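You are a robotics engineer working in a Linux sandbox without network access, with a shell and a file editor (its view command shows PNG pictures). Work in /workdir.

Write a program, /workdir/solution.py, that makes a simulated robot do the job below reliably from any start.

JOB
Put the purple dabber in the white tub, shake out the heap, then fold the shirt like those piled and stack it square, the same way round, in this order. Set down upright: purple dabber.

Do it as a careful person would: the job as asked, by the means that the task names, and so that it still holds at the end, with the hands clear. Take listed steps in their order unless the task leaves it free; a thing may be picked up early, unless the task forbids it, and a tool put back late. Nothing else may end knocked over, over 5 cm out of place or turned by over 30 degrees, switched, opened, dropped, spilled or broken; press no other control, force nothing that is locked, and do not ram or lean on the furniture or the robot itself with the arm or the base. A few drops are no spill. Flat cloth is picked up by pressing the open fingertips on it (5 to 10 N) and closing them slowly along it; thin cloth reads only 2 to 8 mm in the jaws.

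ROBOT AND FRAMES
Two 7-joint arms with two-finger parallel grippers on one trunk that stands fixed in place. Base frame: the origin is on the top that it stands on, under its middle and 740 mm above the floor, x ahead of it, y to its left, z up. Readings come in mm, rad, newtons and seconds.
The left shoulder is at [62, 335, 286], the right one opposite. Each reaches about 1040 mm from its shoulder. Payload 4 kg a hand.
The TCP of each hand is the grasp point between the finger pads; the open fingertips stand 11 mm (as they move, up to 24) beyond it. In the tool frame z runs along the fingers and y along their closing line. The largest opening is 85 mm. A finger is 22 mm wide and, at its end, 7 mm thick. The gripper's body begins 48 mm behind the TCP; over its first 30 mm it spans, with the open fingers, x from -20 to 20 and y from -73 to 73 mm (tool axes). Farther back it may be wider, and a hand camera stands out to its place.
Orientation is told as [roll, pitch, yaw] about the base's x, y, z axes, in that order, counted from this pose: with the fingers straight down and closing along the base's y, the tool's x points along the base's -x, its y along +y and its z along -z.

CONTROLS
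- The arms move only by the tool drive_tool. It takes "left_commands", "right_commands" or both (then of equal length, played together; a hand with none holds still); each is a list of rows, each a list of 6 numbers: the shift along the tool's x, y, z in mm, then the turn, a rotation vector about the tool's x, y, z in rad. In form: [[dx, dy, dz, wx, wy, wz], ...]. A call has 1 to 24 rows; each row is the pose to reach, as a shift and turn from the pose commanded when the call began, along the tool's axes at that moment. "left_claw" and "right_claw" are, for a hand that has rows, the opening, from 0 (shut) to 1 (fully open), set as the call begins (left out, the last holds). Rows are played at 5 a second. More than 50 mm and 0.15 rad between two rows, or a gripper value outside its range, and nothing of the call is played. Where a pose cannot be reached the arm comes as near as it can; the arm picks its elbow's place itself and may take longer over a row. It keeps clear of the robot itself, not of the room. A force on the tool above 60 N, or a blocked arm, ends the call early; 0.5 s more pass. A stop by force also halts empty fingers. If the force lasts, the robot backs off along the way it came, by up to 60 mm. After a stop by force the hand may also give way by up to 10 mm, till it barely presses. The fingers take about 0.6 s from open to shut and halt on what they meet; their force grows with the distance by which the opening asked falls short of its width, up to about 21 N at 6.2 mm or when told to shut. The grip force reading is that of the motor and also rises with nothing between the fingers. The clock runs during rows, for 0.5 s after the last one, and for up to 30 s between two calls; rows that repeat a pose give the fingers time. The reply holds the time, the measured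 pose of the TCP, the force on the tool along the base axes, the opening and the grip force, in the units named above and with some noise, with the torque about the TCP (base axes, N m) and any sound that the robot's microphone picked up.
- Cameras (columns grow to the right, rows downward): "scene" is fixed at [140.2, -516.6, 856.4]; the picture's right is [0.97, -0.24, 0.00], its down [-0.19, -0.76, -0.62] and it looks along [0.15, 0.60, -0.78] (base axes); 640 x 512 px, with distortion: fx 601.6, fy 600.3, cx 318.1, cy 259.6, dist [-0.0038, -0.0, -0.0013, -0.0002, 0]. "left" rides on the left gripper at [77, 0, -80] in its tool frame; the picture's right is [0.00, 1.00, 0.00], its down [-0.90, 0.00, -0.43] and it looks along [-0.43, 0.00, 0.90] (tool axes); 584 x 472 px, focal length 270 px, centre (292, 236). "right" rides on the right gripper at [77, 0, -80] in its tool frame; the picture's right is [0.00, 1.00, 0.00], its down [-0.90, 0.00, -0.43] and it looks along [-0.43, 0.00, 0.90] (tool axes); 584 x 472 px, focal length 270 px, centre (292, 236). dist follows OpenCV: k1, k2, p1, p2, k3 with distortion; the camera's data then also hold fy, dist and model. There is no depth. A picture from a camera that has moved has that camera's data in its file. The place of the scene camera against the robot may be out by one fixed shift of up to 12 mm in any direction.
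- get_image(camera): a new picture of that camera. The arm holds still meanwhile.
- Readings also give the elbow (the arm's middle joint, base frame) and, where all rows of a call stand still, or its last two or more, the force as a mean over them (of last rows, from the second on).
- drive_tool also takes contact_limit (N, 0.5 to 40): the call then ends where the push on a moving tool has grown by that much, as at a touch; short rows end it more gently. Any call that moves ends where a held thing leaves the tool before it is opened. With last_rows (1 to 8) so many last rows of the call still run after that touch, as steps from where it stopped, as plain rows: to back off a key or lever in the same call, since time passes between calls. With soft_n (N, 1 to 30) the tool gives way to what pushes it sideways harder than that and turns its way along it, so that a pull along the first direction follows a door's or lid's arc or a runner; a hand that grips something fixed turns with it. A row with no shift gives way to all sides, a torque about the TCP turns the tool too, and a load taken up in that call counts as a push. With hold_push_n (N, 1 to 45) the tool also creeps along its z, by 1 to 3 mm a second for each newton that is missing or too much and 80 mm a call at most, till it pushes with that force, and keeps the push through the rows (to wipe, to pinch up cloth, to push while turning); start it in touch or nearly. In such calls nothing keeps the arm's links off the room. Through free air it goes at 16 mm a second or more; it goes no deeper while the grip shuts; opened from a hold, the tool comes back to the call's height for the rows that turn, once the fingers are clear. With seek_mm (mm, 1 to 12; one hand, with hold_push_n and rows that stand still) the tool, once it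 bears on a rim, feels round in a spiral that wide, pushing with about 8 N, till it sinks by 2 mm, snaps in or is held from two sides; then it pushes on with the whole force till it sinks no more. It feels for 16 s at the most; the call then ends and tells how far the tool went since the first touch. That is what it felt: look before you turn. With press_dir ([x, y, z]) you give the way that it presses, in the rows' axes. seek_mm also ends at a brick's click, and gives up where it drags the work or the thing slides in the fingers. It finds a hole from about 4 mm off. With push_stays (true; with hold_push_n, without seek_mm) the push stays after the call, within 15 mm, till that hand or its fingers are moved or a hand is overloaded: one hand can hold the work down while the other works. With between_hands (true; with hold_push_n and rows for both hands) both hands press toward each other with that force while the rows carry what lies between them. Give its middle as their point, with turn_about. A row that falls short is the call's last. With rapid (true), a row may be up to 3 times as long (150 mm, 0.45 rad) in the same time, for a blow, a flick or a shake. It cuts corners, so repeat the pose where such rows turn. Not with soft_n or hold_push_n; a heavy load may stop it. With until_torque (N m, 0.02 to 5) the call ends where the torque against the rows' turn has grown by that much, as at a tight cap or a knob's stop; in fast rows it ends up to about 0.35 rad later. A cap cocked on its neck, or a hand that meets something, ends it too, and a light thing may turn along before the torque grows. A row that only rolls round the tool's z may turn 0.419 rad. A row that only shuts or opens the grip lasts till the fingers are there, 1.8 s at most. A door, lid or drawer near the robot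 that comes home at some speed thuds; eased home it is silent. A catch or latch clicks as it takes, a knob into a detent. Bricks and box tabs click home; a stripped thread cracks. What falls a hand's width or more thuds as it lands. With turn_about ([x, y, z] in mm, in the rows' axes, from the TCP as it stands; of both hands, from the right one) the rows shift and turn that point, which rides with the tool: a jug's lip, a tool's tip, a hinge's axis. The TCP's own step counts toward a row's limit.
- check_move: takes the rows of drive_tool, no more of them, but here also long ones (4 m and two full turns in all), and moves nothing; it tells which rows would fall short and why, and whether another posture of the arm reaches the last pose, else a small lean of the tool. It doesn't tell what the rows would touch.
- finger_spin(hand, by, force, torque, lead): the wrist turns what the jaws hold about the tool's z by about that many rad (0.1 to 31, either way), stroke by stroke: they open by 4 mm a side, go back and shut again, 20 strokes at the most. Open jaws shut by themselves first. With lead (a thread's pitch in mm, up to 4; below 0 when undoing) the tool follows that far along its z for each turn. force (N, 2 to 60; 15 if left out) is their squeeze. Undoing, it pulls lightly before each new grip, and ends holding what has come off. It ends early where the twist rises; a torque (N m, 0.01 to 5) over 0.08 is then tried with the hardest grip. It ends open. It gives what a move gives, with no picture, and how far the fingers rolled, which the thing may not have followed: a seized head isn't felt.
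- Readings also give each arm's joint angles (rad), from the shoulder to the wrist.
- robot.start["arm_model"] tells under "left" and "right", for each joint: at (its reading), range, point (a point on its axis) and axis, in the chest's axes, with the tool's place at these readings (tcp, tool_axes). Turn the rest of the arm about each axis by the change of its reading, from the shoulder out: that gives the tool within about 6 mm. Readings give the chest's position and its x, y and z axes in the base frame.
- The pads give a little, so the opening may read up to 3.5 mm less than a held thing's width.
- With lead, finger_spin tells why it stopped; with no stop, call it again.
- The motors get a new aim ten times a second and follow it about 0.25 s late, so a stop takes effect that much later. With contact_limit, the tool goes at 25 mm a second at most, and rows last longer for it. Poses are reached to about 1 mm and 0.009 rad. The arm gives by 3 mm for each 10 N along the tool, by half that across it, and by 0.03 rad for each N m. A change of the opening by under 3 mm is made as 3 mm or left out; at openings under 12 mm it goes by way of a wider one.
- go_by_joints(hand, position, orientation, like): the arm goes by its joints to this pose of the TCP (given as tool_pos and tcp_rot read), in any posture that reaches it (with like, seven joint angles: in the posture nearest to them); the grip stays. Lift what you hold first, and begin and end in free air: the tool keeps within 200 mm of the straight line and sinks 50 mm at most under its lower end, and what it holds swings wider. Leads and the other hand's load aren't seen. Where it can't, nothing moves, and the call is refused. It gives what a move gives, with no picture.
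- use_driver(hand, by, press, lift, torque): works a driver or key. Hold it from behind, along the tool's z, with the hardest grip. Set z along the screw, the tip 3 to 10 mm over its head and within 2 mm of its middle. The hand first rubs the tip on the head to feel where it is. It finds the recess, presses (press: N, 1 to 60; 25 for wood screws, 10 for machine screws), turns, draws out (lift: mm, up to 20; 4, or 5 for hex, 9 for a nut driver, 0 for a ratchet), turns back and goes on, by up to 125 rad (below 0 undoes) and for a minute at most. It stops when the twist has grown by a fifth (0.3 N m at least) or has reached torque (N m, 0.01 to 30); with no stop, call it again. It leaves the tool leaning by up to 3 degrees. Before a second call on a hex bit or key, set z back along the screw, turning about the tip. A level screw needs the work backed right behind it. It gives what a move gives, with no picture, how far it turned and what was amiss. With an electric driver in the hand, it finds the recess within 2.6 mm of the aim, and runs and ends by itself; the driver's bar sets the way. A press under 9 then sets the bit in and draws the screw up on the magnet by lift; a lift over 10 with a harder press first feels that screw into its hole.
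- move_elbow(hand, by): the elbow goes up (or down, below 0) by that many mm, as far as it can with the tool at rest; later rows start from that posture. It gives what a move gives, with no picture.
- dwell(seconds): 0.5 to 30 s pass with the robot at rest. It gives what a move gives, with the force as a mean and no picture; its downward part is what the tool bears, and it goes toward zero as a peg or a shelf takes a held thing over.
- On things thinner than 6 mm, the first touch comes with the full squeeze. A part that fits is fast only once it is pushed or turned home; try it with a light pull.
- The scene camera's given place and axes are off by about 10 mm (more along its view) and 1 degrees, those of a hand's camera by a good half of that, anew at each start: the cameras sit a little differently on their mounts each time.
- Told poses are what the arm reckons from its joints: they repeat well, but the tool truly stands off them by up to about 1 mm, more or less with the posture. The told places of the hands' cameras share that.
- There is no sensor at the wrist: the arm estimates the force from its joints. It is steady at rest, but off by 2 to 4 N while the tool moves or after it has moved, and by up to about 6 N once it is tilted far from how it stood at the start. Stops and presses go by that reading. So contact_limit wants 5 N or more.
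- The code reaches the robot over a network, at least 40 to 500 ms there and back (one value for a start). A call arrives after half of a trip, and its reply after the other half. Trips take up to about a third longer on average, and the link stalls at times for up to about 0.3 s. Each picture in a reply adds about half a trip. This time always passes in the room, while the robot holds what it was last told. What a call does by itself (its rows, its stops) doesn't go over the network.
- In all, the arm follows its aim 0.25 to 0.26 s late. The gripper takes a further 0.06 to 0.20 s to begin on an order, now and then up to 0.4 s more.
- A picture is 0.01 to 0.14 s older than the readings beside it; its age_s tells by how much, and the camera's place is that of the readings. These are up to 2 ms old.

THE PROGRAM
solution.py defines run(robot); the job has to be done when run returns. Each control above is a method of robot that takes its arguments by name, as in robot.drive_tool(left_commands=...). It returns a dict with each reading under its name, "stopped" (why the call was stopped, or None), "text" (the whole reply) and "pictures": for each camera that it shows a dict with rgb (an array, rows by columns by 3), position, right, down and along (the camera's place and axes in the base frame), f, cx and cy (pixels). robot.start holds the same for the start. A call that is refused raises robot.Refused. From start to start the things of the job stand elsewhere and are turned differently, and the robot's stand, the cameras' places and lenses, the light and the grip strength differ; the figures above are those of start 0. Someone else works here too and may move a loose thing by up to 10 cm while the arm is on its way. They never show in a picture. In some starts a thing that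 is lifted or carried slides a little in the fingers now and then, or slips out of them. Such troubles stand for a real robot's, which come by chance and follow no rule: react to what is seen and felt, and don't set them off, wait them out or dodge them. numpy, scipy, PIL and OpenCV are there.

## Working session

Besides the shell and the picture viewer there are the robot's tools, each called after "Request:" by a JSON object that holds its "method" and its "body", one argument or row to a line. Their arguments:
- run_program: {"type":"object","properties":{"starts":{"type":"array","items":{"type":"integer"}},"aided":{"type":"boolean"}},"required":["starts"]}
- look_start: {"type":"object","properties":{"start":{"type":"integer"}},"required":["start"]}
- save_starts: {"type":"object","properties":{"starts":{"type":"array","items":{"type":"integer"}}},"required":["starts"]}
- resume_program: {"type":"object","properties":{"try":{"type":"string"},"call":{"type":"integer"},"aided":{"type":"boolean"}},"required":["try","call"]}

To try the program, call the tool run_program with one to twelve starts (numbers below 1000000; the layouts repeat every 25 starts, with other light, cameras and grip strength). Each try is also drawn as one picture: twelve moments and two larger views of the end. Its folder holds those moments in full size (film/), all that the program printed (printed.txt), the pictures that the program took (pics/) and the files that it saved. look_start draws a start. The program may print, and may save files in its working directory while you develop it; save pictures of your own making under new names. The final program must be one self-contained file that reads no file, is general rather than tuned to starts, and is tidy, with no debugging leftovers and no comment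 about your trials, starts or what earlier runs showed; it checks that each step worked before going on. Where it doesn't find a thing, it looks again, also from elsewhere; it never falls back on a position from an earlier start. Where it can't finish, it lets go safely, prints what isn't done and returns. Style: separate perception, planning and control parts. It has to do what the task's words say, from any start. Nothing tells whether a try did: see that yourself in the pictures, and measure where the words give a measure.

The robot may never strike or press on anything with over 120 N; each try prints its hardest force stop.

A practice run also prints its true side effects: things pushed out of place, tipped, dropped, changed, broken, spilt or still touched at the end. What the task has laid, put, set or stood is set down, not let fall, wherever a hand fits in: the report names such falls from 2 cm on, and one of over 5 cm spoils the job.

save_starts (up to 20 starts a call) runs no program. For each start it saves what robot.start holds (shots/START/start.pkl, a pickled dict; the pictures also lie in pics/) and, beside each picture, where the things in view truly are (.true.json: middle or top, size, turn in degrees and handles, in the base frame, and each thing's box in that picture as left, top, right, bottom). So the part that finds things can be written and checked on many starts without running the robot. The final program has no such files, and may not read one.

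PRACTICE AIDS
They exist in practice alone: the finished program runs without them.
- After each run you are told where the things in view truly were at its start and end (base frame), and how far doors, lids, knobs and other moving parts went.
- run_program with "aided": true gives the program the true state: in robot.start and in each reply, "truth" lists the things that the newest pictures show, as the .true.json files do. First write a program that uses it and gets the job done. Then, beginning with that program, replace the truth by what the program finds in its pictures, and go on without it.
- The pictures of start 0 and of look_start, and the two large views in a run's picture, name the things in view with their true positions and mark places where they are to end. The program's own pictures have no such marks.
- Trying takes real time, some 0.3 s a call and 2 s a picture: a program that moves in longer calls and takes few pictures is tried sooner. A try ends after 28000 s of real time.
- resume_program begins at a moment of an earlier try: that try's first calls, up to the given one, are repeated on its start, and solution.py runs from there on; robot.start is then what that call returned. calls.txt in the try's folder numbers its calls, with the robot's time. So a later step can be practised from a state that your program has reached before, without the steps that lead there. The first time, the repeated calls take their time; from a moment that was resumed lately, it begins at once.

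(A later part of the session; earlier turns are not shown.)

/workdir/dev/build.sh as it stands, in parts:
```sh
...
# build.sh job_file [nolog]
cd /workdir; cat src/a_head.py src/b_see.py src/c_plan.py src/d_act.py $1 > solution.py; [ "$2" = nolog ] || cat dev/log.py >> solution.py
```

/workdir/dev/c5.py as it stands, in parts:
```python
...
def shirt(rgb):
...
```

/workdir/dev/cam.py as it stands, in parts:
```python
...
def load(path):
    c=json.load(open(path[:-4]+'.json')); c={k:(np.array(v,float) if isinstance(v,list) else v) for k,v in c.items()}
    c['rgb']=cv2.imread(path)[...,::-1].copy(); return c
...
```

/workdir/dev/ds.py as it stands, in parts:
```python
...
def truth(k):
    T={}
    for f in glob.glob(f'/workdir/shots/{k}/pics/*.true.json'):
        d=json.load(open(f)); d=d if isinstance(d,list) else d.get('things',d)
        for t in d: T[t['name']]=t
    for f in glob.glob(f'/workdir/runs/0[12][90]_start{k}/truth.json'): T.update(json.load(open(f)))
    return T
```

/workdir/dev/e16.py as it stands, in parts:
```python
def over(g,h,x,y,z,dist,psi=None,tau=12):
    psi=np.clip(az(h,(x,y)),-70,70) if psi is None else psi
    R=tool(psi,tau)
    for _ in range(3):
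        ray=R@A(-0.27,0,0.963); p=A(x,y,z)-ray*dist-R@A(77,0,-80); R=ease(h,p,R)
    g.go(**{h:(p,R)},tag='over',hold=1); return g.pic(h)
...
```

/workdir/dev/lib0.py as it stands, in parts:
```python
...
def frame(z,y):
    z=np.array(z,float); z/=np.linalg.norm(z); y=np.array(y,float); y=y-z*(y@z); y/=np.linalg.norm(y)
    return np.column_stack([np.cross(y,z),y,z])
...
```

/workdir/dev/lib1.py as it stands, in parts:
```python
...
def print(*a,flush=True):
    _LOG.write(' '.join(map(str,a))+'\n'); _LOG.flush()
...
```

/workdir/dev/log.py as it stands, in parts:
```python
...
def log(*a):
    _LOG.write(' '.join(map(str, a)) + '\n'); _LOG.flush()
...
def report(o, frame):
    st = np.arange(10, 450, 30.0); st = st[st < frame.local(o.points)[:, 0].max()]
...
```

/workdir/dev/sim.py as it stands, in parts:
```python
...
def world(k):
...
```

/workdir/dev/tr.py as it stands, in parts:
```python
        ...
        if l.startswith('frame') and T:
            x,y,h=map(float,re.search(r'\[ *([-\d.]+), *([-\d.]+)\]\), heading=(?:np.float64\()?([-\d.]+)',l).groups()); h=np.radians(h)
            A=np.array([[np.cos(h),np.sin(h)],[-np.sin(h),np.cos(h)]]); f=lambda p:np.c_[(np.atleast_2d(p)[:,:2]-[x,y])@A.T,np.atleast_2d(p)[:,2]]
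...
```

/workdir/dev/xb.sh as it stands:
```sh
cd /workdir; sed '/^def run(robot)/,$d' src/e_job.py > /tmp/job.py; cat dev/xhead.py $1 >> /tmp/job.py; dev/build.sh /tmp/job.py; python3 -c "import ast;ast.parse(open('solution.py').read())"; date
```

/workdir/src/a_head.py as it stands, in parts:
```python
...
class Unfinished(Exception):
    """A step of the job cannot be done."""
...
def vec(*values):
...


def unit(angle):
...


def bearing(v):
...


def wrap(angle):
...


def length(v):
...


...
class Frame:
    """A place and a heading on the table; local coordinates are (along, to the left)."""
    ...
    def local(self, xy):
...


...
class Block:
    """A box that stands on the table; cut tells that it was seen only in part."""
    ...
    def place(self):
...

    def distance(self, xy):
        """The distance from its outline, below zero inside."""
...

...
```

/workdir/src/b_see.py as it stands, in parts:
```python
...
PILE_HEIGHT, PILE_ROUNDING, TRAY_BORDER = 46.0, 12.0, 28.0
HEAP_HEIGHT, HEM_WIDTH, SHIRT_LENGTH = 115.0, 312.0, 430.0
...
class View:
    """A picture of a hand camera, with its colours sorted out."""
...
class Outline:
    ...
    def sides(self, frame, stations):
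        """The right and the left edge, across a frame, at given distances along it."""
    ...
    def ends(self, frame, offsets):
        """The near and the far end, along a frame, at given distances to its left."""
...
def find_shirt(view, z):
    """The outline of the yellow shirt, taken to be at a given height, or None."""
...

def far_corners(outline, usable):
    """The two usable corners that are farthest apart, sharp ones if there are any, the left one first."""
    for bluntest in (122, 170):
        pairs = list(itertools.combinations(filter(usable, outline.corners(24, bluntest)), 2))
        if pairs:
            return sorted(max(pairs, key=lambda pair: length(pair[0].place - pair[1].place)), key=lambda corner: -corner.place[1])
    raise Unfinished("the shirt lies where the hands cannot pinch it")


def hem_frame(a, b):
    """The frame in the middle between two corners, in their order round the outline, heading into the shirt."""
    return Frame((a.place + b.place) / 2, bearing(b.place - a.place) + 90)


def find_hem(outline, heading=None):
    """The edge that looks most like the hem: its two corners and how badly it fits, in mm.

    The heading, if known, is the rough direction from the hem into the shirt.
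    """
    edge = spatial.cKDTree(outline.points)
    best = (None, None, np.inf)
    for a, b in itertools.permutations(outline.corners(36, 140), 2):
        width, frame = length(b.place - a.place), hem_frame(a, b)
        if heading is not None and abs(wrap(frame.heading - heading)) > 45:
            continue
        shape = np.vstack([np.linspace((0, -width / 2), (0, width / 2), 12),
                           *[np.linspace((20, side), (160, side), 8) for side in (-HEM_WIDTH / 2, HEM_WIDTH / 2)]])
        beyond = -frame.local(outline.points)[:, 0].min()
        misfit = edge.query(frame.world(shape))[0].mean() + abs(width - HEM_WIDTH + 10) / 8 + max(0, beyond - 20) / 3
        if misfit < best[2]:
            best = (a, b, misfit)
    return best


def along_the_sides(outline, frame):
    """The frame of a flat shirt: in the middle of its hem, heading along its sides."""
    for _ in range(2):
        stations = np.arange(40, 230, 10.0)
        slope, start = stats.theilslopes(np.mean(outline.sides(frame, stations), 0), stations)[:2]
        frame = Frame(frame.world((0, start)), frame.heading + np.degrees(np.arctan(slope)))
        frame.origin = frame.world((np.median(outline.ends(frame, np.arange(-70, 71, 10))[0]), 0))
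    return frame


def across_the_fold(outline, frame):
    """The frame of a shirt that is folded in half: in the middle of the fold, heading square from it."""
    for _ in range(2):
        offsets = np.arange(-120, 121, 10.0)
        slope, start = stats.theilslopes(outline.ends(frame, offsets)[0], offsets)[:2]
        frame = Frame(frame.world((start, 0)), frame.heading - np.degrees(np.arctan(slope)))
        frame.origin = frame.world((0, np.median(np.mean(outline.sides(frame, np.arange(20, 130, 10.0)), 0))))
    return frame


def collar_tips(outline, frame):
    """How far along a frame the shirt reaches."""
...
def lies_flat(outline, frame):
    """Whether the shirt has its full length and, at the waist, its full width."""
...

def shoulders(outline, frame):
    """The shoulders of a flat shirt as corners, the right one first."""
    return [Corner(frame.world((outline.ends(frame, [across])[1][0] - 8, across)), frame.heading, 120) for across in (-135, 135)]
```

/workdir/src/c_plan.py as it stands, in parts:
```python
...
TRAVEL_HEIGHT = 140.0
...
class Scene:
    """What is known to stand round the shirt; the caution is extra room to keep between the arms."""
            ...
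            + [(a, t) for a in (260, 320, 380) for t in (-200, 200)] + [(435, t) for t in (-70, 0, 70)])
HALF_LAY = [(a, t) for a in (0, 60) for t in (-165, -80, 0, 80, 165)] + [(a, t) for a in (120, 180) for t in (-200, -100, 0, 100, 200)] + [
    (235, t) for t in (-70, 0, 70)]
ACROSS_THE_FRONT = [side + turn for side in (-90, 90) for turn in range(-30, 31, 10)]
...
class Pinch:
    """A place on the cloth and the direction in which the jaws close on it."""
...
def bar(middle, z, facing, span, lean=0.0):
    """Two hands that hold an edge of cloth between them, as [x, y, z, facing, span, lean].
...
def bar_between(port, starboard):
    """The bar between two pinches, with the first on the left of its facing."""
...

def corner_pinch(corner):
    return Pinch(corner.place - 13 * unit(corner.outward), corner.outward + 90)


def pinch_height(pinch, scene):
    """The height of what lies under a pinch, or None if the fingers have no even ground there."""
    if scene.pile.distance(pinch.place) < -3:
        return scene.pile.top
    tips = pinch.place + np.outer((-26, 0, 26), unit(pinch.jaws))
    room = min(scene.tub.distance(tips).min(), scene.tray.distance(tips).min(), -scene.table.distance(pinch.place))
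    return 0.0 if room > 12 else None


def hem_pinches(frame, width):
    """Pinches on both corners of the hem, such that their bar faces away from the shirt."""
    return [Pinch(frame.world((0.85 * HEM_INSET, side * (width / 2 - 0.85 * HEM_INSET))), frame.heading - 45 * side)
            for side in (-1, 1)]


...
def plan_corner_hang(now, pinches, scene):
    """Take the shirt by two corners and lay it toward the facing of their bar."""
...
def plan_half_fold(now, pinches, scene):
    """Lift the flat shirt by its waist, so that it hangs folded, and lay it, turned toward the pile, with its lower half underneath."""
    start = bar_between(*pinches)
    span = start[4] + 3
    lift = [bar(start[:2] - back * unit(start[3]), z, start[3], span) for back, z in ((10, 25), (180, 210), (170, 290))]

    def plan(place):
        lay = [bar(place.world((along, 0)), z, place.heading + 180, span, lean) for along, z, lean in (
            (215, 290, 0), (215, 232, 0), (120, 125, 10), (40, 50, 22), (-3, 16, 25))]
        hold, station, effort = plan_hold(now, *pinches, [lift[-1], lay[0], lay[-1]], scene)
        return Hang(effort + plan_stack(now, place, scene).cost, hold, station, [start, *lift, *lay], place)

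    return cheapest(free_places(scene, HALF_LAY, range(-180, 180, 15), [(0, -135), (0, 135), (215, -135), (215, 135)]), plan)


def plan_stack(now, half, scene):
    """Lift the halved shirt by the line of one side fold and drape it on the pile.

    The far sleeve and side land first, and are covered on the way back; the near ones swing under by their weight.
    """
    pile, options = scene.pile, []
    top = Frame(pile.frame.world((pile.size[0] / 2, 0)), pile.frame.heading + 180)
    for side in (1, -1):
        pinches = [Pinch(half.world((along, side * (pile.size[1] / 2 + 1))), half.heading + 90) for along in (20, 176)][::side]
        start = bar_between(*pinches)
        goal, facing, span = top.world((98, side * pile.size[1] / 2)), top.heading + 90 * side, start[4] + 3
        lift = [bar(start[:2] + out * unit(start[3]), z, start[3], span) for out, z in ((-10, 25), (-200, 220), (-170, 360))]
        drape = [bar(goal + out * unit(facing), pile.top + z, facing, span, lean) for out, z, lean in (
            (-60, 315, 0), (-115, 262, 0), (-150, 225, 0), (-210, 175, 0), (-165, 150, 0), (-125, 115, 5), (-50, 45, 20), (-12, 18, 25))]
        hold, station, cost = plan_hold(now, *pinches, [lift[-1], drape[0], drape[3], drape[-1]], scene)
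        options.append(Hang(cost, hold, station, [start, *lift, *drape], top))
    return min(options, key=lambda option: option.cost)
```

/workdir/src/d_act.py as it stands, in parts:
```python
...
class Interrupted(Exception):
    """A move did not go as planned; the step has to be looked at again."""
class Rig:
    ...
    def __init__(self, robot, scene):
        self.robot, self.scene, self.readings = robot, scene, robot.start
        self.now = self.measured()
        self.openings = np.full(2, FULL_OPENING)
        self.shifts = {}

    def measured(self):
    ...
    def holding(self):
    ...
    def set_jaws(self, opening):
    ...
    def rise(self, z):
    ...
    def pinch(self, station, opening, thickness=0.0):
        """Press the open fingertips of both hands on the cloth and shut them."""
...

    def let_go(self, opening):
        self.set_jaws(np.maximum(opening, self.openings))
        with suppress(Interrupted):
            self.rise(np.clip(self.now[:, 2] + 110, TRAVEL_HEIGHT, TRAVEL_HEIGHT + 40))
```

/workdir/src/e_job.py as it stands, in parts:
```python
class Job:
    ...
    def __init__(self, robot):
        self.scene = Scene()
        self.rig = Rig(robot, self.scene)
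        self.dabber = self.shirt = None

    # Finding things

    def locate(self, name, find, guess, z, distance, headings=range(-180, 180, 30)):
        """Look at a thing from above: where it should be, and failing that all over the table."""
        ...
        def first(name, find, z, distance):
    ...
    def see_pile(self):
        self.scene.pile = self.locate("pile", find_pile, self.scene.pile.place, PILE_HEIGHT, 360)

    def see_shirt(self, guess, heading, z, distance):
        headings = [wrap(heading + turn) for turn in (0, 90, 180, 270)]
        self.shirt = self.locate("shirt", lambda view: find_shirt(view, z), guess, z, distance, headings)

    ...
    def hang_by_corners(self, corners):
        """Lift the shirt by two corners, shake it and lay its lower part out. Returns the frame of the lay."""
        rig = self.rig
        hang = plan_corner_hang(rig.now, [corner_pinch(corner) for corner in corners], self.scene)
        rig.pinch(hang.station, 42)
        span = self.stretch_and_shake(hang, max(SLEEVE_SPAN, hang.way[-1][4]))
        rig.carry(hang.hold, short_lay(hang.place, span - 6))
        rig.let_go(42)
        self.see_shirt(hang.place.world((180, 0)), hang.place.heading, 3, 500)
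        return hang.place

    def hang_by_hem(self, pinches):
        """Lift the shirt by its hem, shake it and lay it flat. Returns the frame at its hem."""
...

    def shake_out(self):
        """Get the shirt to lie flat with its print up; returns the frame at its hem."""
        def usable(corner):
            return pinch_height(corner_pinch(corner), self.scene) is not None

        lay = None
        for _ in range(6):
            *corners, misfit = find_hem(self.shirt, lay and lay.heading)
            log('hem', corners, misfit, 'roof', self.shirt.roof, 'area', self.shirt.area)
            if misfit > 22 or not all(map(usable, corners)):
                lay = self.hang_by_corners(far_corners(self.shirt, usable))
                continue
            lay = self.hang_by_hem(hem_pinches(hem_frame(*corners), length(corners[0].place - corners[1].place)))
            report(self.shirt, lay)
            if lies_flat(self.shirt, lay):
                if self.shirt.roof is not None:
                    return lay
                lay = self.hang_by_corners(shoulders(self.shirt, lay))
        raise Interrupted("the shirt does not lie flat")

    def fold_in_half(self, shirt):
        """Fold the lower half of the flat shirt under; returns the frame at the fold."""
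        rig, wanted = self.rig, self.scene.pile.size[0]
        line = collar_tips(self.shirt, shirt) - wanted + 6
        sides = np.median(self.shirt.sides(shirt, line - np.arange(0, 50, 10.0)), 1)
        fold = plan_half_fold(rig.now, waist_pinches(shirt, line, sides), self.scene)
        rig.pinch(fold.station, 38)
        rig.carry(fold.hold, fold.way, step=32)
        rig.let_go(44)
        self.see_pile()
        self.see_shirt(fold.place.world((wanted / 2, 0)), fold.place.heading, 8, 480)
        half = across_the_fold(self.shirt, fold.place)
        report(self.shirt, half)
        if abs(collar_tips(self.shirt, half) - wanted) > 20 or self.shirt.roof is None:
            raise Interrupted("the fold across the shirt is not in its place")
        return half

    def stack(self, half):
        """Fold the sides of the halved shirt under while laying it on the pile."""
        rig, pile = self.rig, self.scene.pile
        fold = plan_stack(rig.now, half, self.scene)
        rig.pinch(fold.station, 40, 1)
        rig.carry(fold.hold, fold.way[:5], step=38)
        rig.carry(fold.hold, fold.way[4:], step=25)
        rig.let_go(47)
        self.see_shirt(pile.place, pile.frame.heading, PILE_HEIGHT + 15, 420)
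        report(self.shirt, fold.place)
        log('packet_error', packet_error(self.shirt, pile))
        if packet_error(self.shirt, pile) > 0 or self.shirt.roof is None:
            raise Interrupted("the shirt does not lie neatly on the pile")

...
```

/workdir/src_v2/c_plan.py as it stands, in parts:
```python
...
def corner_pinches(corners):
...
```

```bash
cd /workdir; cp -r src src_v3; python3 - <<'E'
import re
def sub(f,a,b,n=1):
    s=open(f).read(); assert s.count(a)>=1,(f,a); open(f,'w').write(s.replace(a,b) if n==0 else s.replace(a,b,n))
P='src/c_plan.py'; J='src/e_job.py'; S='src/b_see.py'
sub(P,"""HALF_LAY = [(a, t) for a in (0, 60) for t in (-165, -80, 0, 80, 165)] + [(a, t) for a in (120, 180) for t in (-200, -100, 0, 100, 200)] + [
    (235, t) for t in (-70, 0, 70)]""","""HALF_LAY = [(a, t * half) for a, half in ((0, 165), (60, 165), (120, 200), (180, 200), (225, 150), (250, 70)) for t in (-1, -0.5, 0, 0.5, 1)]""")
sub(P,"(215, 290, 0), (215, 232, 0), (120, 125, 10), (40, 50, 22), (-3, 16, 25))]","(238, 290, 0), (238, 232, 0), (143, 125, 10), (63, 50, 22), (20, 20, 25), (-3, 16, 25))]")
sub(P,"[(0, -135), (0, 135), (215, -135), (215, 135)]","[(0, -135), (0, 135), (238, -135), (238, 135)]")
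sub(P,"""        pinches = [Pinch(half.world((along, side * (pile.size[1] / 2 + 1))), half.heading + 90) for along in (20, 176)][::side]
        start = bar_between(*pinches)
        goal, facing, span = top.world((98, side * pile.size[1] / 2)), top.heading + 90 * side, start[4] + 3
""","""        pinches = [Pinch(half.world((along, side * pile.size[1] / 2)), half.heading + 90) for along in (20, 162)][::side]
        start = bar_between(*pinches)
        goal, facing, span = top.world((91, side * pile.size[1] / 2)), top.heading + 90 * side, start[4] + 3
""")
sub(P,"""        drape = [bar(goal + out * unit(facing), pile.top + z, facing, span, lean) for out, z, lean in (
            (-60, 315, 0), (-115, 262, 0), (-150, 225, 0), (-210, 175, 0), (-165, 150, 0), (-125, 115, 5), (-50, 45, 20), (-12, 18, 25))]
""","""        drape = [bar(goal + out * unit(facing), pile.top + z, facing + side * skew, span, lean) for out, z, skew, lean in (
            (-70, 315, 7, 0), (-124, 262, 7, 0), (-159, 225, 7, 0), (-219, 175, 7, 0), (-170, 150, 4, 0), (-125, 115, 0, 5),
            (-50, 45, 0, 20), (-12, 18, 0, 25))]
""")
sub(P,"""on the way back; the near ones swing under by their weight.
""","""on the way back; the near ones swing under by their weight.
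    The stiff end with the half fold bends wider than the collar end, so it is laid farther out.
""")
sub(S,"""    \"\"\"The frame of a shirt that is folded in half: in the middle of the fold, heading square from it.\"\"\"""","""    \"\"\"The frame of a shirt that is folded in half: on the fold, heading square from it through body and collar.\"\"\"""")
sub(S,"""        frame.origin = frame.world((0, np.median(np.mean(outline.sides(frame, np.arange(20, 130, 10.0)), 0))))
""","""        collar = collar_tips(outline, frame) - vec(15, 20)
        frame.origin = frame.world((0, np.mean(outline.sides(frame, np.r_[20, 35, 50, collar]))))
""")
sub(J,"""        self.scene.pile = self.locate("pile", find_pile, self.scene.pile.place, PILE_HEIGHT, 360)

    def see_shirt(self, guess, heading, z, distance):
        headings = [wrap(heading + turn) for turn in (0, 90, 180, 270)]
""","""        pile = self.scene.pile
        headings = wrap(pile.frame.heading + np.arange(0, 360, 90))
        self.scene.pile = self.locate("pile", find_pile, pile.place, PILE_HEIGHT, 310, headings)

    def see_shirt(self, guess, heading, z, distance, turn=90):
        headings = wrap(heading + np.arange(0, 360, turn))
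""")
sub(J,"self.see_shirt(fold.place.world((wanted / 2, 0)), fold.place.heading, 8, 480)","self.see_shirt(fold.place.world((wanted / 2, 0)), fold.place.heading, 12, 350, 180)")
sub(J,"self.see_shirt(pile.place, pile.frame.heading, PILE_HEIGHT + 15, 420)","self.see_shirt(pile.place, pile.frame.heading, PILE_HEIGHT + 15, 370)")
E
dev/build.sh src/e_job.py; cat dev/simall.sh; cat dev/sim.py | head -80
```

```text
cd /workdir; (OMP_NUM_THREADS=1 python3 dev/sim.py 0 1 2 3 4 5 6 7 8 9 10 11 > /tmp/a.txt & OMP_NUM_THREADS=1 python3 dev/sim.py 13 14 15 16 17 18 19 20 21 22 23 24 > /tmp/b.txt; wait; cat /tmp/a.txt /tmp/b.txt | tr -s ' ' | sed 's/\. / /g; s/\.\]/]/g; s/\.0 / /g')
"""Plan every step for every layout from the true places, and report the worst faults along the rows."""
import sys,os; sys.path.insert(0,'/workdir/dev'); os.makedirs('/tmp/dry',exist_ok=True); os.chdir('/tmp/dry')
from fake import Fake
from ds import truth
exec(open(os.environ.get('SOL','/workdir/solution.py')).read())
print=builtins.print
FRONT={7:515,8:515,9:512,22:512,14:465}; RIGHT={7:-400,8:-400,13:-400,14:-400,22:-400,24:-400,1:-552,11:-552,12:-552,4:-900,10:-752}
NAMES=['arms','cross']+[h+n for h in 'LR' for n in('near','far','bend','roll','body','room','rear')]
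def world(k):
    T=truth(k); tp=T.get('folded blue painting shirt',dict(centre=[330,380],yaw=90)); tb=T['white tub']
    r=RIGHT.get(k,-450)
    return Scene(Block(Frame(vec(0,(r+900)/2),0),(2*FRONT.get(k,563),900-r),0),Block(Frame(vec(*tb['centre'][:2]),tb['yaw']),(115,115),40),
            Block(Frame(vec(*T['orange dabber']['centre'][:2]),0),(34,34),54),Block(Frame(vec(*tp['centre'][:2]),tp['yaw']-90),(227,189),46)),T
class Rec(Rig):
    def __init__(s,*a): super().__init__(*a); s.worst={}; s.lean={}; s.shifts={h:np.zeros(3) for h in HANDS}
    def rows_to(s,st,step):
        rows=super().rows_to(st,step); f=faults(rows,s.scene); e=3*np.log(np.expm1(np.maximum(f,1e-9))).max(0); tag=s.robot.tag
        s.worst[tag]=np.maximum(s.worst.get(tag,-99),e); s.lean[tag]=max(s.lean.get(tag,0),length(rows[...,4:]).max()); return rows
    def picture(s,hand): return None
class Shape:
    def __init__(s,pts,roof=None): s.points=np.vstack([np.linspace(a,b,int(length(b-a))+2) for a,b in zip(pts,np.roll(pts,-1,0))]); s.roof=roof; s.place=s.points.mean(0); s.area=0; s.cut=False
    sides=Outline.sides; ends=Outline.ends; block=Outline.block
def shirt_at(frame,w=158,n=428): return Shape(frame.world([(0,-w),(n-(w-48)*.4,-w),(n,-48),(n,48),(n-(w-48)*.4,w),(0,w)]),1)
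shows_tub=peek=lambda *a:True
along_the_sides=lambda o,f:f; report=packet_error=lambda *a:0
def go(k):
    scene,T=world(k); bot=Fake(); job=Job(bot); job.scene=scene; rig=job.rig=Rec(bot,scene); rig.go_home()
    c=vec(*T['yellow painting shirt']['centre'][:2]); oc=np.array(T['yellow painting shirt']['own_corners'])[:,:2]
    yaw=bearing(oc[3]-oc[2])-136.3+127.4; F=Frame(c,yaw-127.4)
    job.shirt=Shape(F.world([(100,0),(0,100),(-100,0),(0,-100)]))
    out=[]; t0=time.process_time(); fr=lambda f:f'({f.origin[0]:.0f},{f.origin[1]:.0f},{wrap(f.heading):.0f})'
    def look(place,heading,z,d): bot.tag+='_'; rig.look(place,z,d,[wrap(heading+t) for t in(0,90,180,270)])
    job.see_shirt=look
    def across(o,f): job.shirt=shirt_at(f,158,227); return f
    globals()['across_the_fold']=across
    bot.tag='dab'; D=Dabber(vec(*T['purple dabber']['centre'][:2])) if 'purple dabber' in T else None
    if D:
        job.dabber=D; globals()['find_dabber']=lambda v:D
        rig.look(scene.tub.place,40,280,range(-180,180,30)); rig.look(D.place,25,240,range(-180,180,30)); w=rig.widths; rig.widths=lambda:vec(23,23); job.move_dabber(plan_into_tub(rig.now,D,scene)); rig.widths=w
    bot.tag='heap'; look(c,0,8,340)
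    bot.tag='h1'; L1=job.hang_by_corners([Corner(F.world((-74,62)),F.heading+130,90),Corner(F.world((46,-95)),F.heading-75,90)])
    F1=Frame(L1.world((60,0)),L1.heading); job.shirt=shirt_at(F1); bot.tag='h2'
    F2=job.hang_by_hem(hem_pinches(F1,304)); job.shirt=shirt_at(F2)
    job.see_pile=lambda:rig.look(scene.pile.place,46,360,range(-180,180,30))
    bot.tag='half'; H=job.fold_in_half(F2); bot.tag='st'; job.stack(H)
    bot.tag='end'; rig.look(scene.tub.place,40,280,range(-180,180,30))
    print(k,fr(F1),fr(F2),fr(H),f't={bot.t:.0f} sw={bot.swings} cpu={time.process_time()-t0:.0f}','|',*[f"{t}:"+','.join(f'{NAMES[i]}{e[i]:.0f}' for i in np.flatnonzero(e>9)) for t,e in rig.worst.items() if e.max()>9],
          '| lean',*[f'{t}:{v:.0f}' for t,v in rig.lean.items() if v>42 and '_' not in t],'| REAL',*[f'{t}:{n}{x[1]}={x[0]:.0f}' for t,st in bot.stats.items() for n,x in st.items() if x[0]>0],flush=True)
for k in map(int,sys.argv[1:]):
    try: go(k)
    except Exception: print(k,traceback.format_exc()[-500:]); break
```

```bash
cd /workdir; grep -a '^hem' runs/02[3-9]*/log.txt runs/030*/log.txt | sed 's/np.float64//g; s/array//g; s/\[Corner.*)\] //; s/\([0-9]\)\.[0-9]\{3,\}/\1/g' | cut -c6-120 | awk '{print $1,$2,$NF}' | sed 's,/log.txt:hem,,' | column -c 200; cat dev/ov.py; cat dev/ds.py; cat dev/cam.py
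```

```text
"""ov.py RUN:START:PIC:z ... : the program's outline of the shirt drawn on its picture"""
import sys,glob,re; sys.path.insert(0,'/workdir/dev')
from cam import load; from montage import *
exec(open('/workdir/src/a_head.py').read()+open('/workdir/src/b_see.py').read())
ims=[]
for a in sys.argv[1:]:
    r,s,n,z=a.split(':'); fs=sorted(glob.glob(f'/workdir/runs/{r}_start{s}/pics/*t.png')); f=fs[int(n)] if n[0]=='-' else [x for x in fs if int(x.split('/')[-1].split('_')[0])==int(n)][0]
    v=View(load(f),np.zeros(3),[]); o=find_shirt(v,float(z)); P=v.project(at_height(o.points,float(z))); c=P.mean(0); R=max(80,int(np.ptp(P,axis=0).max()/2+20)); k=500/(2*R)
    M=np.array([[k,0,-k*(c[0]-R)],[0,k,-k*(c[1]-R)]]); im=cv2.warpAffine(v.rgb,M,(500,500),flags=cv2.INTER_CUBIC)
    for p in P[::2]: cv2.circle(im,tuple(int(round(x)) for x in M@[*p,1]),1,(0,0,255),-1)
    ims.append(lab(im,f'{s}:'+f.split('/')[-1][:-4]))
save('/workdir/viz/s.png',mont(ims,min(4,len(ims)),0.8))
import glob,json,sys
sys.path.insert(0,'/workdir/dev')
from cam import load
from montage import *
def runs(): return {int(d.split('start')[1]):d for d in glob.glob('/workdir/runs/019_*')+glob.glob('/workdir/runs/020_*')}
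def pics(k):
    fs=sorted(f for f in glob.glob(runs()[k]+'/pics/*.png') if not f.split('/')[-1].startswith('000'))
    return dict(zip(('sl','sr','p1','p2','heap','dab','tub'),map(load,fs)))
def truth(k):
    T={}
    for f in glob.glob(f'/workdir/shots/{k}/pics/*.true.json'):
        d=json.load(open(f)); d=d if isinstance(d,list) else d.get('things',d)
        for t in d: T[t['name']]=t
    for f in glob.glob(f'/workdir/runs/0[12][90]_start{k}/truth.json'): T.update(json.load(open(f)))
    return T
import json,numpy as np,cv2,glob
def load(path):
    c=json.load(open(path[:-4]+'.json')); c={k:(np.array(v,float) if isinstance(v,list) else v) for k,v in c.items()}
    c['rgb']=cv2.imread(path)[...,::-1].copy(); return c
def proj(c,P):
    d=np.asarray(P,float)-c['position']; z=d@c['along']
    return np.stack([c['cx']+c['f']*(d@c['right'])/z,c['cy']+c.get('fy',c['f'])*(d@c['down'])/z],-1)
def back(c,uv,z=0):
    uv=np.asarray(uv,float); d=c['along']+(uv[...,:1]-c['cx'])/c['f']*c['right']+(uv[...,1:]-c['cy'])/c.get('fy',c['f'])*c['down']
    return c['position']+d*((z-c['position'][2])/d[...,2:])
def ortho(c,x0,x1,y0,y1,z=0,s=1.0):
    # rows: x, cols: y
    X,Y=np.meshgrid(np.arange(x0,x1,s),np.arange(y0,y1,s),indexing='ij')
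    uv=proj(c,np.stack([X,Y,X*0+z],-1)).astype(np.float32)
    return cv2.remap(c['rgb'],uv[...,0],uv[...,1],cv2.INTER_CUBIC)bash: column: command not found
```

```bash
cd /workdir; for d in runs/02[3-9]_* runs/030_*; do echo -n "$(basename $d): "; grep -a '^hem' $d/log.txt | sed 's/.*)\] //; s/np.float64//g' | awk '{printf "%d ", $1}'; echo; done | paste - - - -
```

```text
023_start0: 	024_start0: 	025_start0: 59 14 	025_start1: 
025_start10: 61 15 5 	025_start13: 60 11 7 	025_start14: 	025_start2: 59 12 7 
025_start20: 60 10 5 	025_start22: 60 14 4 3 	025_start3: 60 11 5 	025_start4: 59 
025_start5: 	025_start7: 	026_start0: 56 4 	026_start1: 
026_start10: 56 4 7 	026_start13: 55 4 31 31 28 	026_start14: 55 	026_start2: 55 5 9 
026_start20: 55 4 23 24 4 	026_start22: 55 5 15 21 14 	026_start3: 56 4 12 	026_start4: 56 4 7 
026_start5: 55 5 8 	026_start7: 55 	027_start5: 	028_start5: 
029_start5: 	030_start1: 56 4 	030_start13: 55 3 18 	030_start16: 54 5 
030_start2: 55 5 	030_start5: 56 5 	030_start7: 56 5 	
```

```bash
cd /workdir; python3 - <<'E'
def sub(f,a,b,n=1):
    s=open(f).read(); assert s.count(a)>=1,(f,a); open(f,'w').write(s.replace(a,b) if n==0 else s.replace(a,b,n))
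def cut(f,a,b,new):
    s=open(f).read(); i=s.index(a); j=s.index(b,i); open(f,'w').write(s[:i]+new+s[j:])
P='src/c_plan.py'; J='src/e_job.py'; S='src/b_see.py'; D='src/d_act.py'
cut(S,"def far_corners(","def hem_frame(","")
cut(S,"def find_hem(","def along_the_sides(",'''def find_hem(outline, heading=None):
    """The frame and the width of the edge that looks most like the hem, or None.

    The heading, if there is one, is the likely direction from the hem into the shirt.
    """
    edge = spatial.cKDTree(outline.points)
    best = (14.0, None)
    for a, b in itertools.permutations(outline.corners(36, 140), 2):
        width, frame = length(b.place - a.place), hem_frame(a, b)
        shape = np.vstack([np.linspace((0, -width / 2), (0, width / 2), 12),
                           *[np.linspace((20, side), (160, side), 8) for side in (-HEM_WIDTH / 2, HEM_WIDTH / 2)]])
        beyond = -frame.local(outline.points)[:, 0].min()
        misfit = edge.query(frame.world(shape))[0].mean() + abs(width - HEM_WIDTH + 10) / 8 + max(0, beyond - 20) / 3
        misfit += 5 * (heading is not None and abs(wrap(frame.heading - heading)) > 45)
        if misfit < best[0]:
            best = (misfit, (frame, width))
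    log('hem', best, 'roof', outline.roof, 'area', outline.area)
    return best[1]


''')
cut(S,"def hem_frame(","def find_hem(","")
sub(S,"""        width, frame = length(b.place - a.place), hem_frame(a, b)
""","""        width, frame = length(b.place - a.place), Frame((a.place + b.place) / 2, bearing(b.place - a.place) + 90)
""")
cut(P,"def corner_pinch(","def pinch_height(","")
sub(P,"def hem_pinches(",'''def corner_pinch(corner, scene):
    """A pinch as near to a corner as the fingers find even ground, or None."""
    pinches = (Pinch(corner.place - inset * unit(corner.outward), corner.outward + 90) for inset in (13, 25, 40, 55))
    return next((pinch for pinch in pinches if pinch_height(pinch, scene) is not None), None)


def choose_corners(outline, released, scene):
    """Two corners to hang a crumpled shirt by, the left one first.

    Sharp corners that lie a side's length apart are likely to be neighbours on the shirt.
    Those at the places where the hands last let go have been tried.
    """
    def cost(pair):
        tried = sum((length(released - corner.place) < 60).any() for corner in pair)
        return abs(length(pair[0].place - pair[1].place) - 340) + 150 * sum(corner.angle > 122 for corner in pair) + 50 * tried ** 2

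    corners = [corner for corner in outline.corners(24, 170) if corner_pinch(corner, scene)]
    if len(corners) < 2:
        raise Unfinished("the shirt lies where the hands cannot pinch it")
    return sorted(min(itertools.combinations(corners, 2), key=cost), key=lambda corner: -corner.place[1])


def hem_pinches(''')
sub(J,"""        headings = wrap(heading + np.arange(0, 360, turn))
""","""        headings = wrap(heading + np.arange(0, 360, turn))
        z += PILE_HEIGHT * (self.scene.pile.distance(guess) < 0)
""")
sub(J,"PILE_HEIGHT + 15, 370","15, 370")
sub(J,"[corner_pinch(corner) for corner in corners]","[corner_pinch(corner, self.scene) for corner in corners]")
cut(J,"    def shake_out(","    def fold_in_half(",'''    def shake_out(self):
        """Get the shirt to lie flat with its print up; returns the frame at its hem."""
        lay, hem_tries = None, 0
        for _ in range(8):
            hem = find_hem(self.shirt, lay and lay.heading) if hem_tries < 2 else None
            if hem is None or any(pinch_height(pinch, self.scene) is None for pinch in hem_pinches(*hem)):
                lay, hem_tries = self.hang_by_corners(choose_corners(self.shirt, self.rig.released, self.scene)), 0
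                continue
            lay, hem_tries = self.hang_by_hem(hem_pinches(*hem)), hem_tries + 1
            report(self.shirt, lay)
            if lies_flat(self.shirt, lay):
                if self.shirt.roof is not None:
                    return lay
                lay, hem_tries = self.hang_by_corners(shoulders(self.shirt, lay)), 0
        raise Interrupted("the shirt does not lie flat")

''')
sub(D,"        self.shifts = {}\n","        self.shifts, self.released = {}, np.empty((0, 2))\n")
sub(D,"""    def let_go(self, opening):
""","""    def let_go(self, opening):
        self.released = self.now[self.holding(), :2]
""")
E
grep -n "released" src/*.py; sed -n '/def hang_by_corners/,/def hang_by_hem/p' src/e_job.py
```

```text
src/c_plan.py:361:def choose_corners(outline, released, scene):
src/c_plan.py:368:        tried = sum((length(released - corner.place) < 60).any() for corner in pair)
src/d_act.py:18:        self.shifts, self.released = {}, np.empty((0, 2))
src/d_act.py:164:        self.released = self.now[self.holding(), :2]
src/e_job.py:190:                lay, hem_tries = self.hang_by_corners(choose_corners(self.shirt, self.rig.released, self.scene)), 0
    def hang_by_corners(self, corners):
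        """Lift the shirt by two corners, shake it and lay its lower part out. Returns the frame of the lay."""
        rig = self.rig
        hang = plan_corner_hang(rig.now, [corner_pinch(corner, self.scene) for corner in corners], self.scene)
        rig.pinch(hang.station, 42)
        span = self.stretch_and_shake(hang, max(SLEEVE_SPAN, hang.way[-1][4]))
        rig.carry(hang.hold, short_lay(hang.place, span - 6))
        rig.let_go(42)
        self.see_shirt(hang.place.world((180, 0)), hang.place.heading, 3, 500)
        return hang.place

    def hang_by_hem(self, pinches):
```

```bash
cd /workdir; python3 - <<'E'
def sub(f,a,b,n=1):
    s=open(f).read(); assert s.count(a)>=1,(f,a); open(f,'w').write(s.replace(a,b) if n==0 else s.replace(a,b,n))
def cut(f,a,b,new):
    s=open(f).read(); i=s.index(a); j=s.index(b,i) if b else len(s); open(f,'w').write(s[:i]+new+s[j:])
P='src/c_plan.py'; J='src/e_job.py'; S='src/b_see.py'; D='src/d_act.py'
cut(S,"\n\ndef shoulders(",None,"")
cut(P,"def choose_corners(","def hem_pinches(",'''def corner_pinches(outline, released, scene):
    """Pinches on two corners of a crumpled shirt, the left one first.

    Sharp corners that lie a side's length apart are likely to be neighbours on the shirt.
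    Those at the places where the hands last let go have been tried.
    """
    def cost(pair):
        tried = sum((length(released - corner.place) < 60).any() for corner in pair)
        return abs(length(pair[0].place - pair[1].place) - 340) + 150 * sum(corner.angle > 122 for corner in pair) + 50 * tried ** 2

    corners = [corner for corner in outline.corners(24, 170) if corner_pinch(corner, scene)]
    if len(corners) < 2:
        raise Unfinished("the shirt lies where the hands cannot pinch it")
    pair = min(itertools.combinations(corners, 2), key=cost)
    return sorted((corner_pinch(corner, scene) for corner in pair), key=lambda pinch: -pinch.place[1])


def shoulder_pinches(outline, frame):
    """Pinches on the shoulders of a flat shirt, such that their bar faces the hem; laid that way, it is turned over."""
    return [Pinch(frame.world((outline.ends(frame, [across])[1][0] - 21, across)), frame.heading + 90) for across in (-135, 135)]


''')
sub(J,'''    def hang_by_corners(self, corners):
        """Lift the shirt by two corners, shake it and lay its lower part out. Returns the frame of the lay."""
        rig = self.rig
        hang = plan_corner_hang(rig.now, [corner_pinch(corner, self.scene) for corner in corners], self.scene)''','''    def hang_by_corners(self, pinches):
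        """Lift the shirt by two corners, shake it and lay its lower part out. Returns the frame of the lay."""
        rig = self.rig
        hang = plan_corner_hang(rig.now, pinches, self.scene)''')
sub(J,"choose_corners(self.shirt, self.rig.released, self.scene)","corner_pinches(self.shirt, self.released, self.scene)")
sub(J,"shoulders(self.shirt, lay)","shoulder_pinches(self.shirt, lay)")
sub(J,"        self.dabber = self.shirt = None\n","        self.dabber = self.shirt = None\n        self.released = np.empty((0, 2))\n")
for o in (42,44,47): sub(J,f"        rig.let_go({o})\n",f"        self.released = rig.let_go({o})\n",0)
sub(D,"        self.shifts, self.released = {}, np.empty((0, 2))\n","        self.shifts = {}\n")
cut(D,"    def let_go(",None,'''    def let_go(self, opening):
        """Open the jaws and lift the hands. Returns the places at which they held something."""
        places = self.now[self.holding(), :2]
        self.set_jaws(np.maximum(opening, self.openings))
        with suppress(Interrupted):
            self.rise(np.clip(self.now[:, 2] + 110, TRAVEL_HEIGHT, TRAVEL_HEIGHT + 40))
        return places
''')
E
grep -n "let_go" src/e_job.py; dev/build.sh src/e_job.py
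cat > dev/h1.py <<'E'
# heap pictures of earlier runs: old and new choice of corners
import sys,glob,re,os; sys.path.insert(0,'/workdir/dev')
from cam import load
def log(*a): pass
exec(''.join(open(f'/workdir/src/{n}.py').read() for n in('a_head','b_see','c_plan')))
from ds import truth
for d in sorted(glob.glob('/workdir/runs/02[56]_*')+glob.glob('/workdir/runs/030_*')):
    L=open(d+'/log.txt').read().split('\n'); k=int(d.split('start')[1])
    i=next((i for i,l in enumerate(L) if 'see_shirt get_image' in l),None)
    if i is None: continue
    n=sum('get_image' in l for l in L[:i+1]); fs=sorted(f for f in glob.glob(d+'/pics/*.png') if not os.path.basename(f).startswith('000'))
    o=find_shirt(View(load(fs[n-1]),np.zeros(3),[]),8); T=truth(k); tb=T['white tub']
    sc=Scene(Block(Frame(vec(0,0),0),(1120,1800),0),Block(Frame(vec(*tb['centre'][:2]),tb['yaw']),(115,115),40),None,Block(Frame(vec(330,390),0),(227,189),46))
    P=corner_pinches(o,np.empty((0,2)),sc); oc=np.array(T['yellow painting shirt']['own_corners'])[2:,:2]
    print(os.path.basename(d),[int(length(oc-p.place).min()) for p in P],[(int(c.angle)) for c in o.corners(24,170)],find_hem(o))
E
python3 dev/h1.py
```

```text
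96:            rig.let_go(50)
110:            rig.let_go(np.where(jaws, 44, FULL_OPENING))
157:        self.released = rig.let_go(42)
167:        self.released = rig.let_go(42)
182:        self.released = rig.let_go(42)
209:        self.released = rig.let_go(44)
225:        self.released = rig.let_go(47)
025_start0 [29, 20] [147, 106, 98, 146, 160, 157, 98, 130, 128] None
025_start10 [22, 16] [153, 108, 99, 150, 153, 148, 89, 146, 142, 148] None
025_start13 [32, 17] [145, 112, 97, 143, 159, 146, 92, 148, 145] None
025_start2 [25, 17] [105, 100, 140, 139, 90, 136, 136, 151] None
025_start20 [17, 15] [106, 97, 142, 160, 140, 97, 145, 138, 145] None
025_start22 [29, 22] [144, 108, 98, 144, 155, 148, 93, 139, 132] None
025_start3 [23, 15] [106, 96, 146, 149, 87, 137, 137, 151, 147] None
025_start4 [29, 15] [140, 134, 145, 113, 96, 145, 149, 102] None
026_start0 [28, 20] [147, 105, 98, 148, 148, 98, 142, 133] None
026_start10 [25, 16] [143, 129, 145, 109, 99, 159, 145, 147, 91] None
026_start13 [31, 20] [153, 134, 143, 111, 99, 157, 145, 149, 100] None
026_start14 [24, 13] [149, 138, 141, 111, 96, 145, 146, 95] None
026_start2 [25, 18] [110, 100, 146, 142, 92, 144, 140, 150] None
026_start20 [25, 14] [110, 100, 141, 160, 142, 98, 139, 136, 146] None
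026_start22 [32, 13] [139, 131, 145, 110, 97, 145, 147, 95] None
026_start3 [23, 14] [144, 109, 98, 146, 149, 89, 142, 139] None
026_start4 [28, 14] [132, 134, 145, 112, 99, 147, 151, 103] None
026_start5 [26, 18] [147, 168, 113, 99, 147, 155, 97, 134, 135, 147] None
026_start7 [30, 12] [148, 109, 99, 145, 150, 92, 141, 134, 148] None
030_start1 [23, 26] [142, 145, 142, 145, 147, 100, 101, 158, 150, 147, 106] None
030_start13 [30, 21] [151, 138, 145, 112, 99, 158, 145, 147, 98] None
030_start16 [21, 18] [145, 111, 99, 157, 143, 148, 93, 141, 132] None
030_start2 [25, 18] [150, 108, 98, 146, 140, 92, 144, 139, 148] None
030_start5 [24, 20] [145, 110, 101, 146, 163, 153, 90, 136, 145, 145] None
030_start7 [30, 12] [143, 109, 96, 146, 152, 91, 132, 133, 148] None
```

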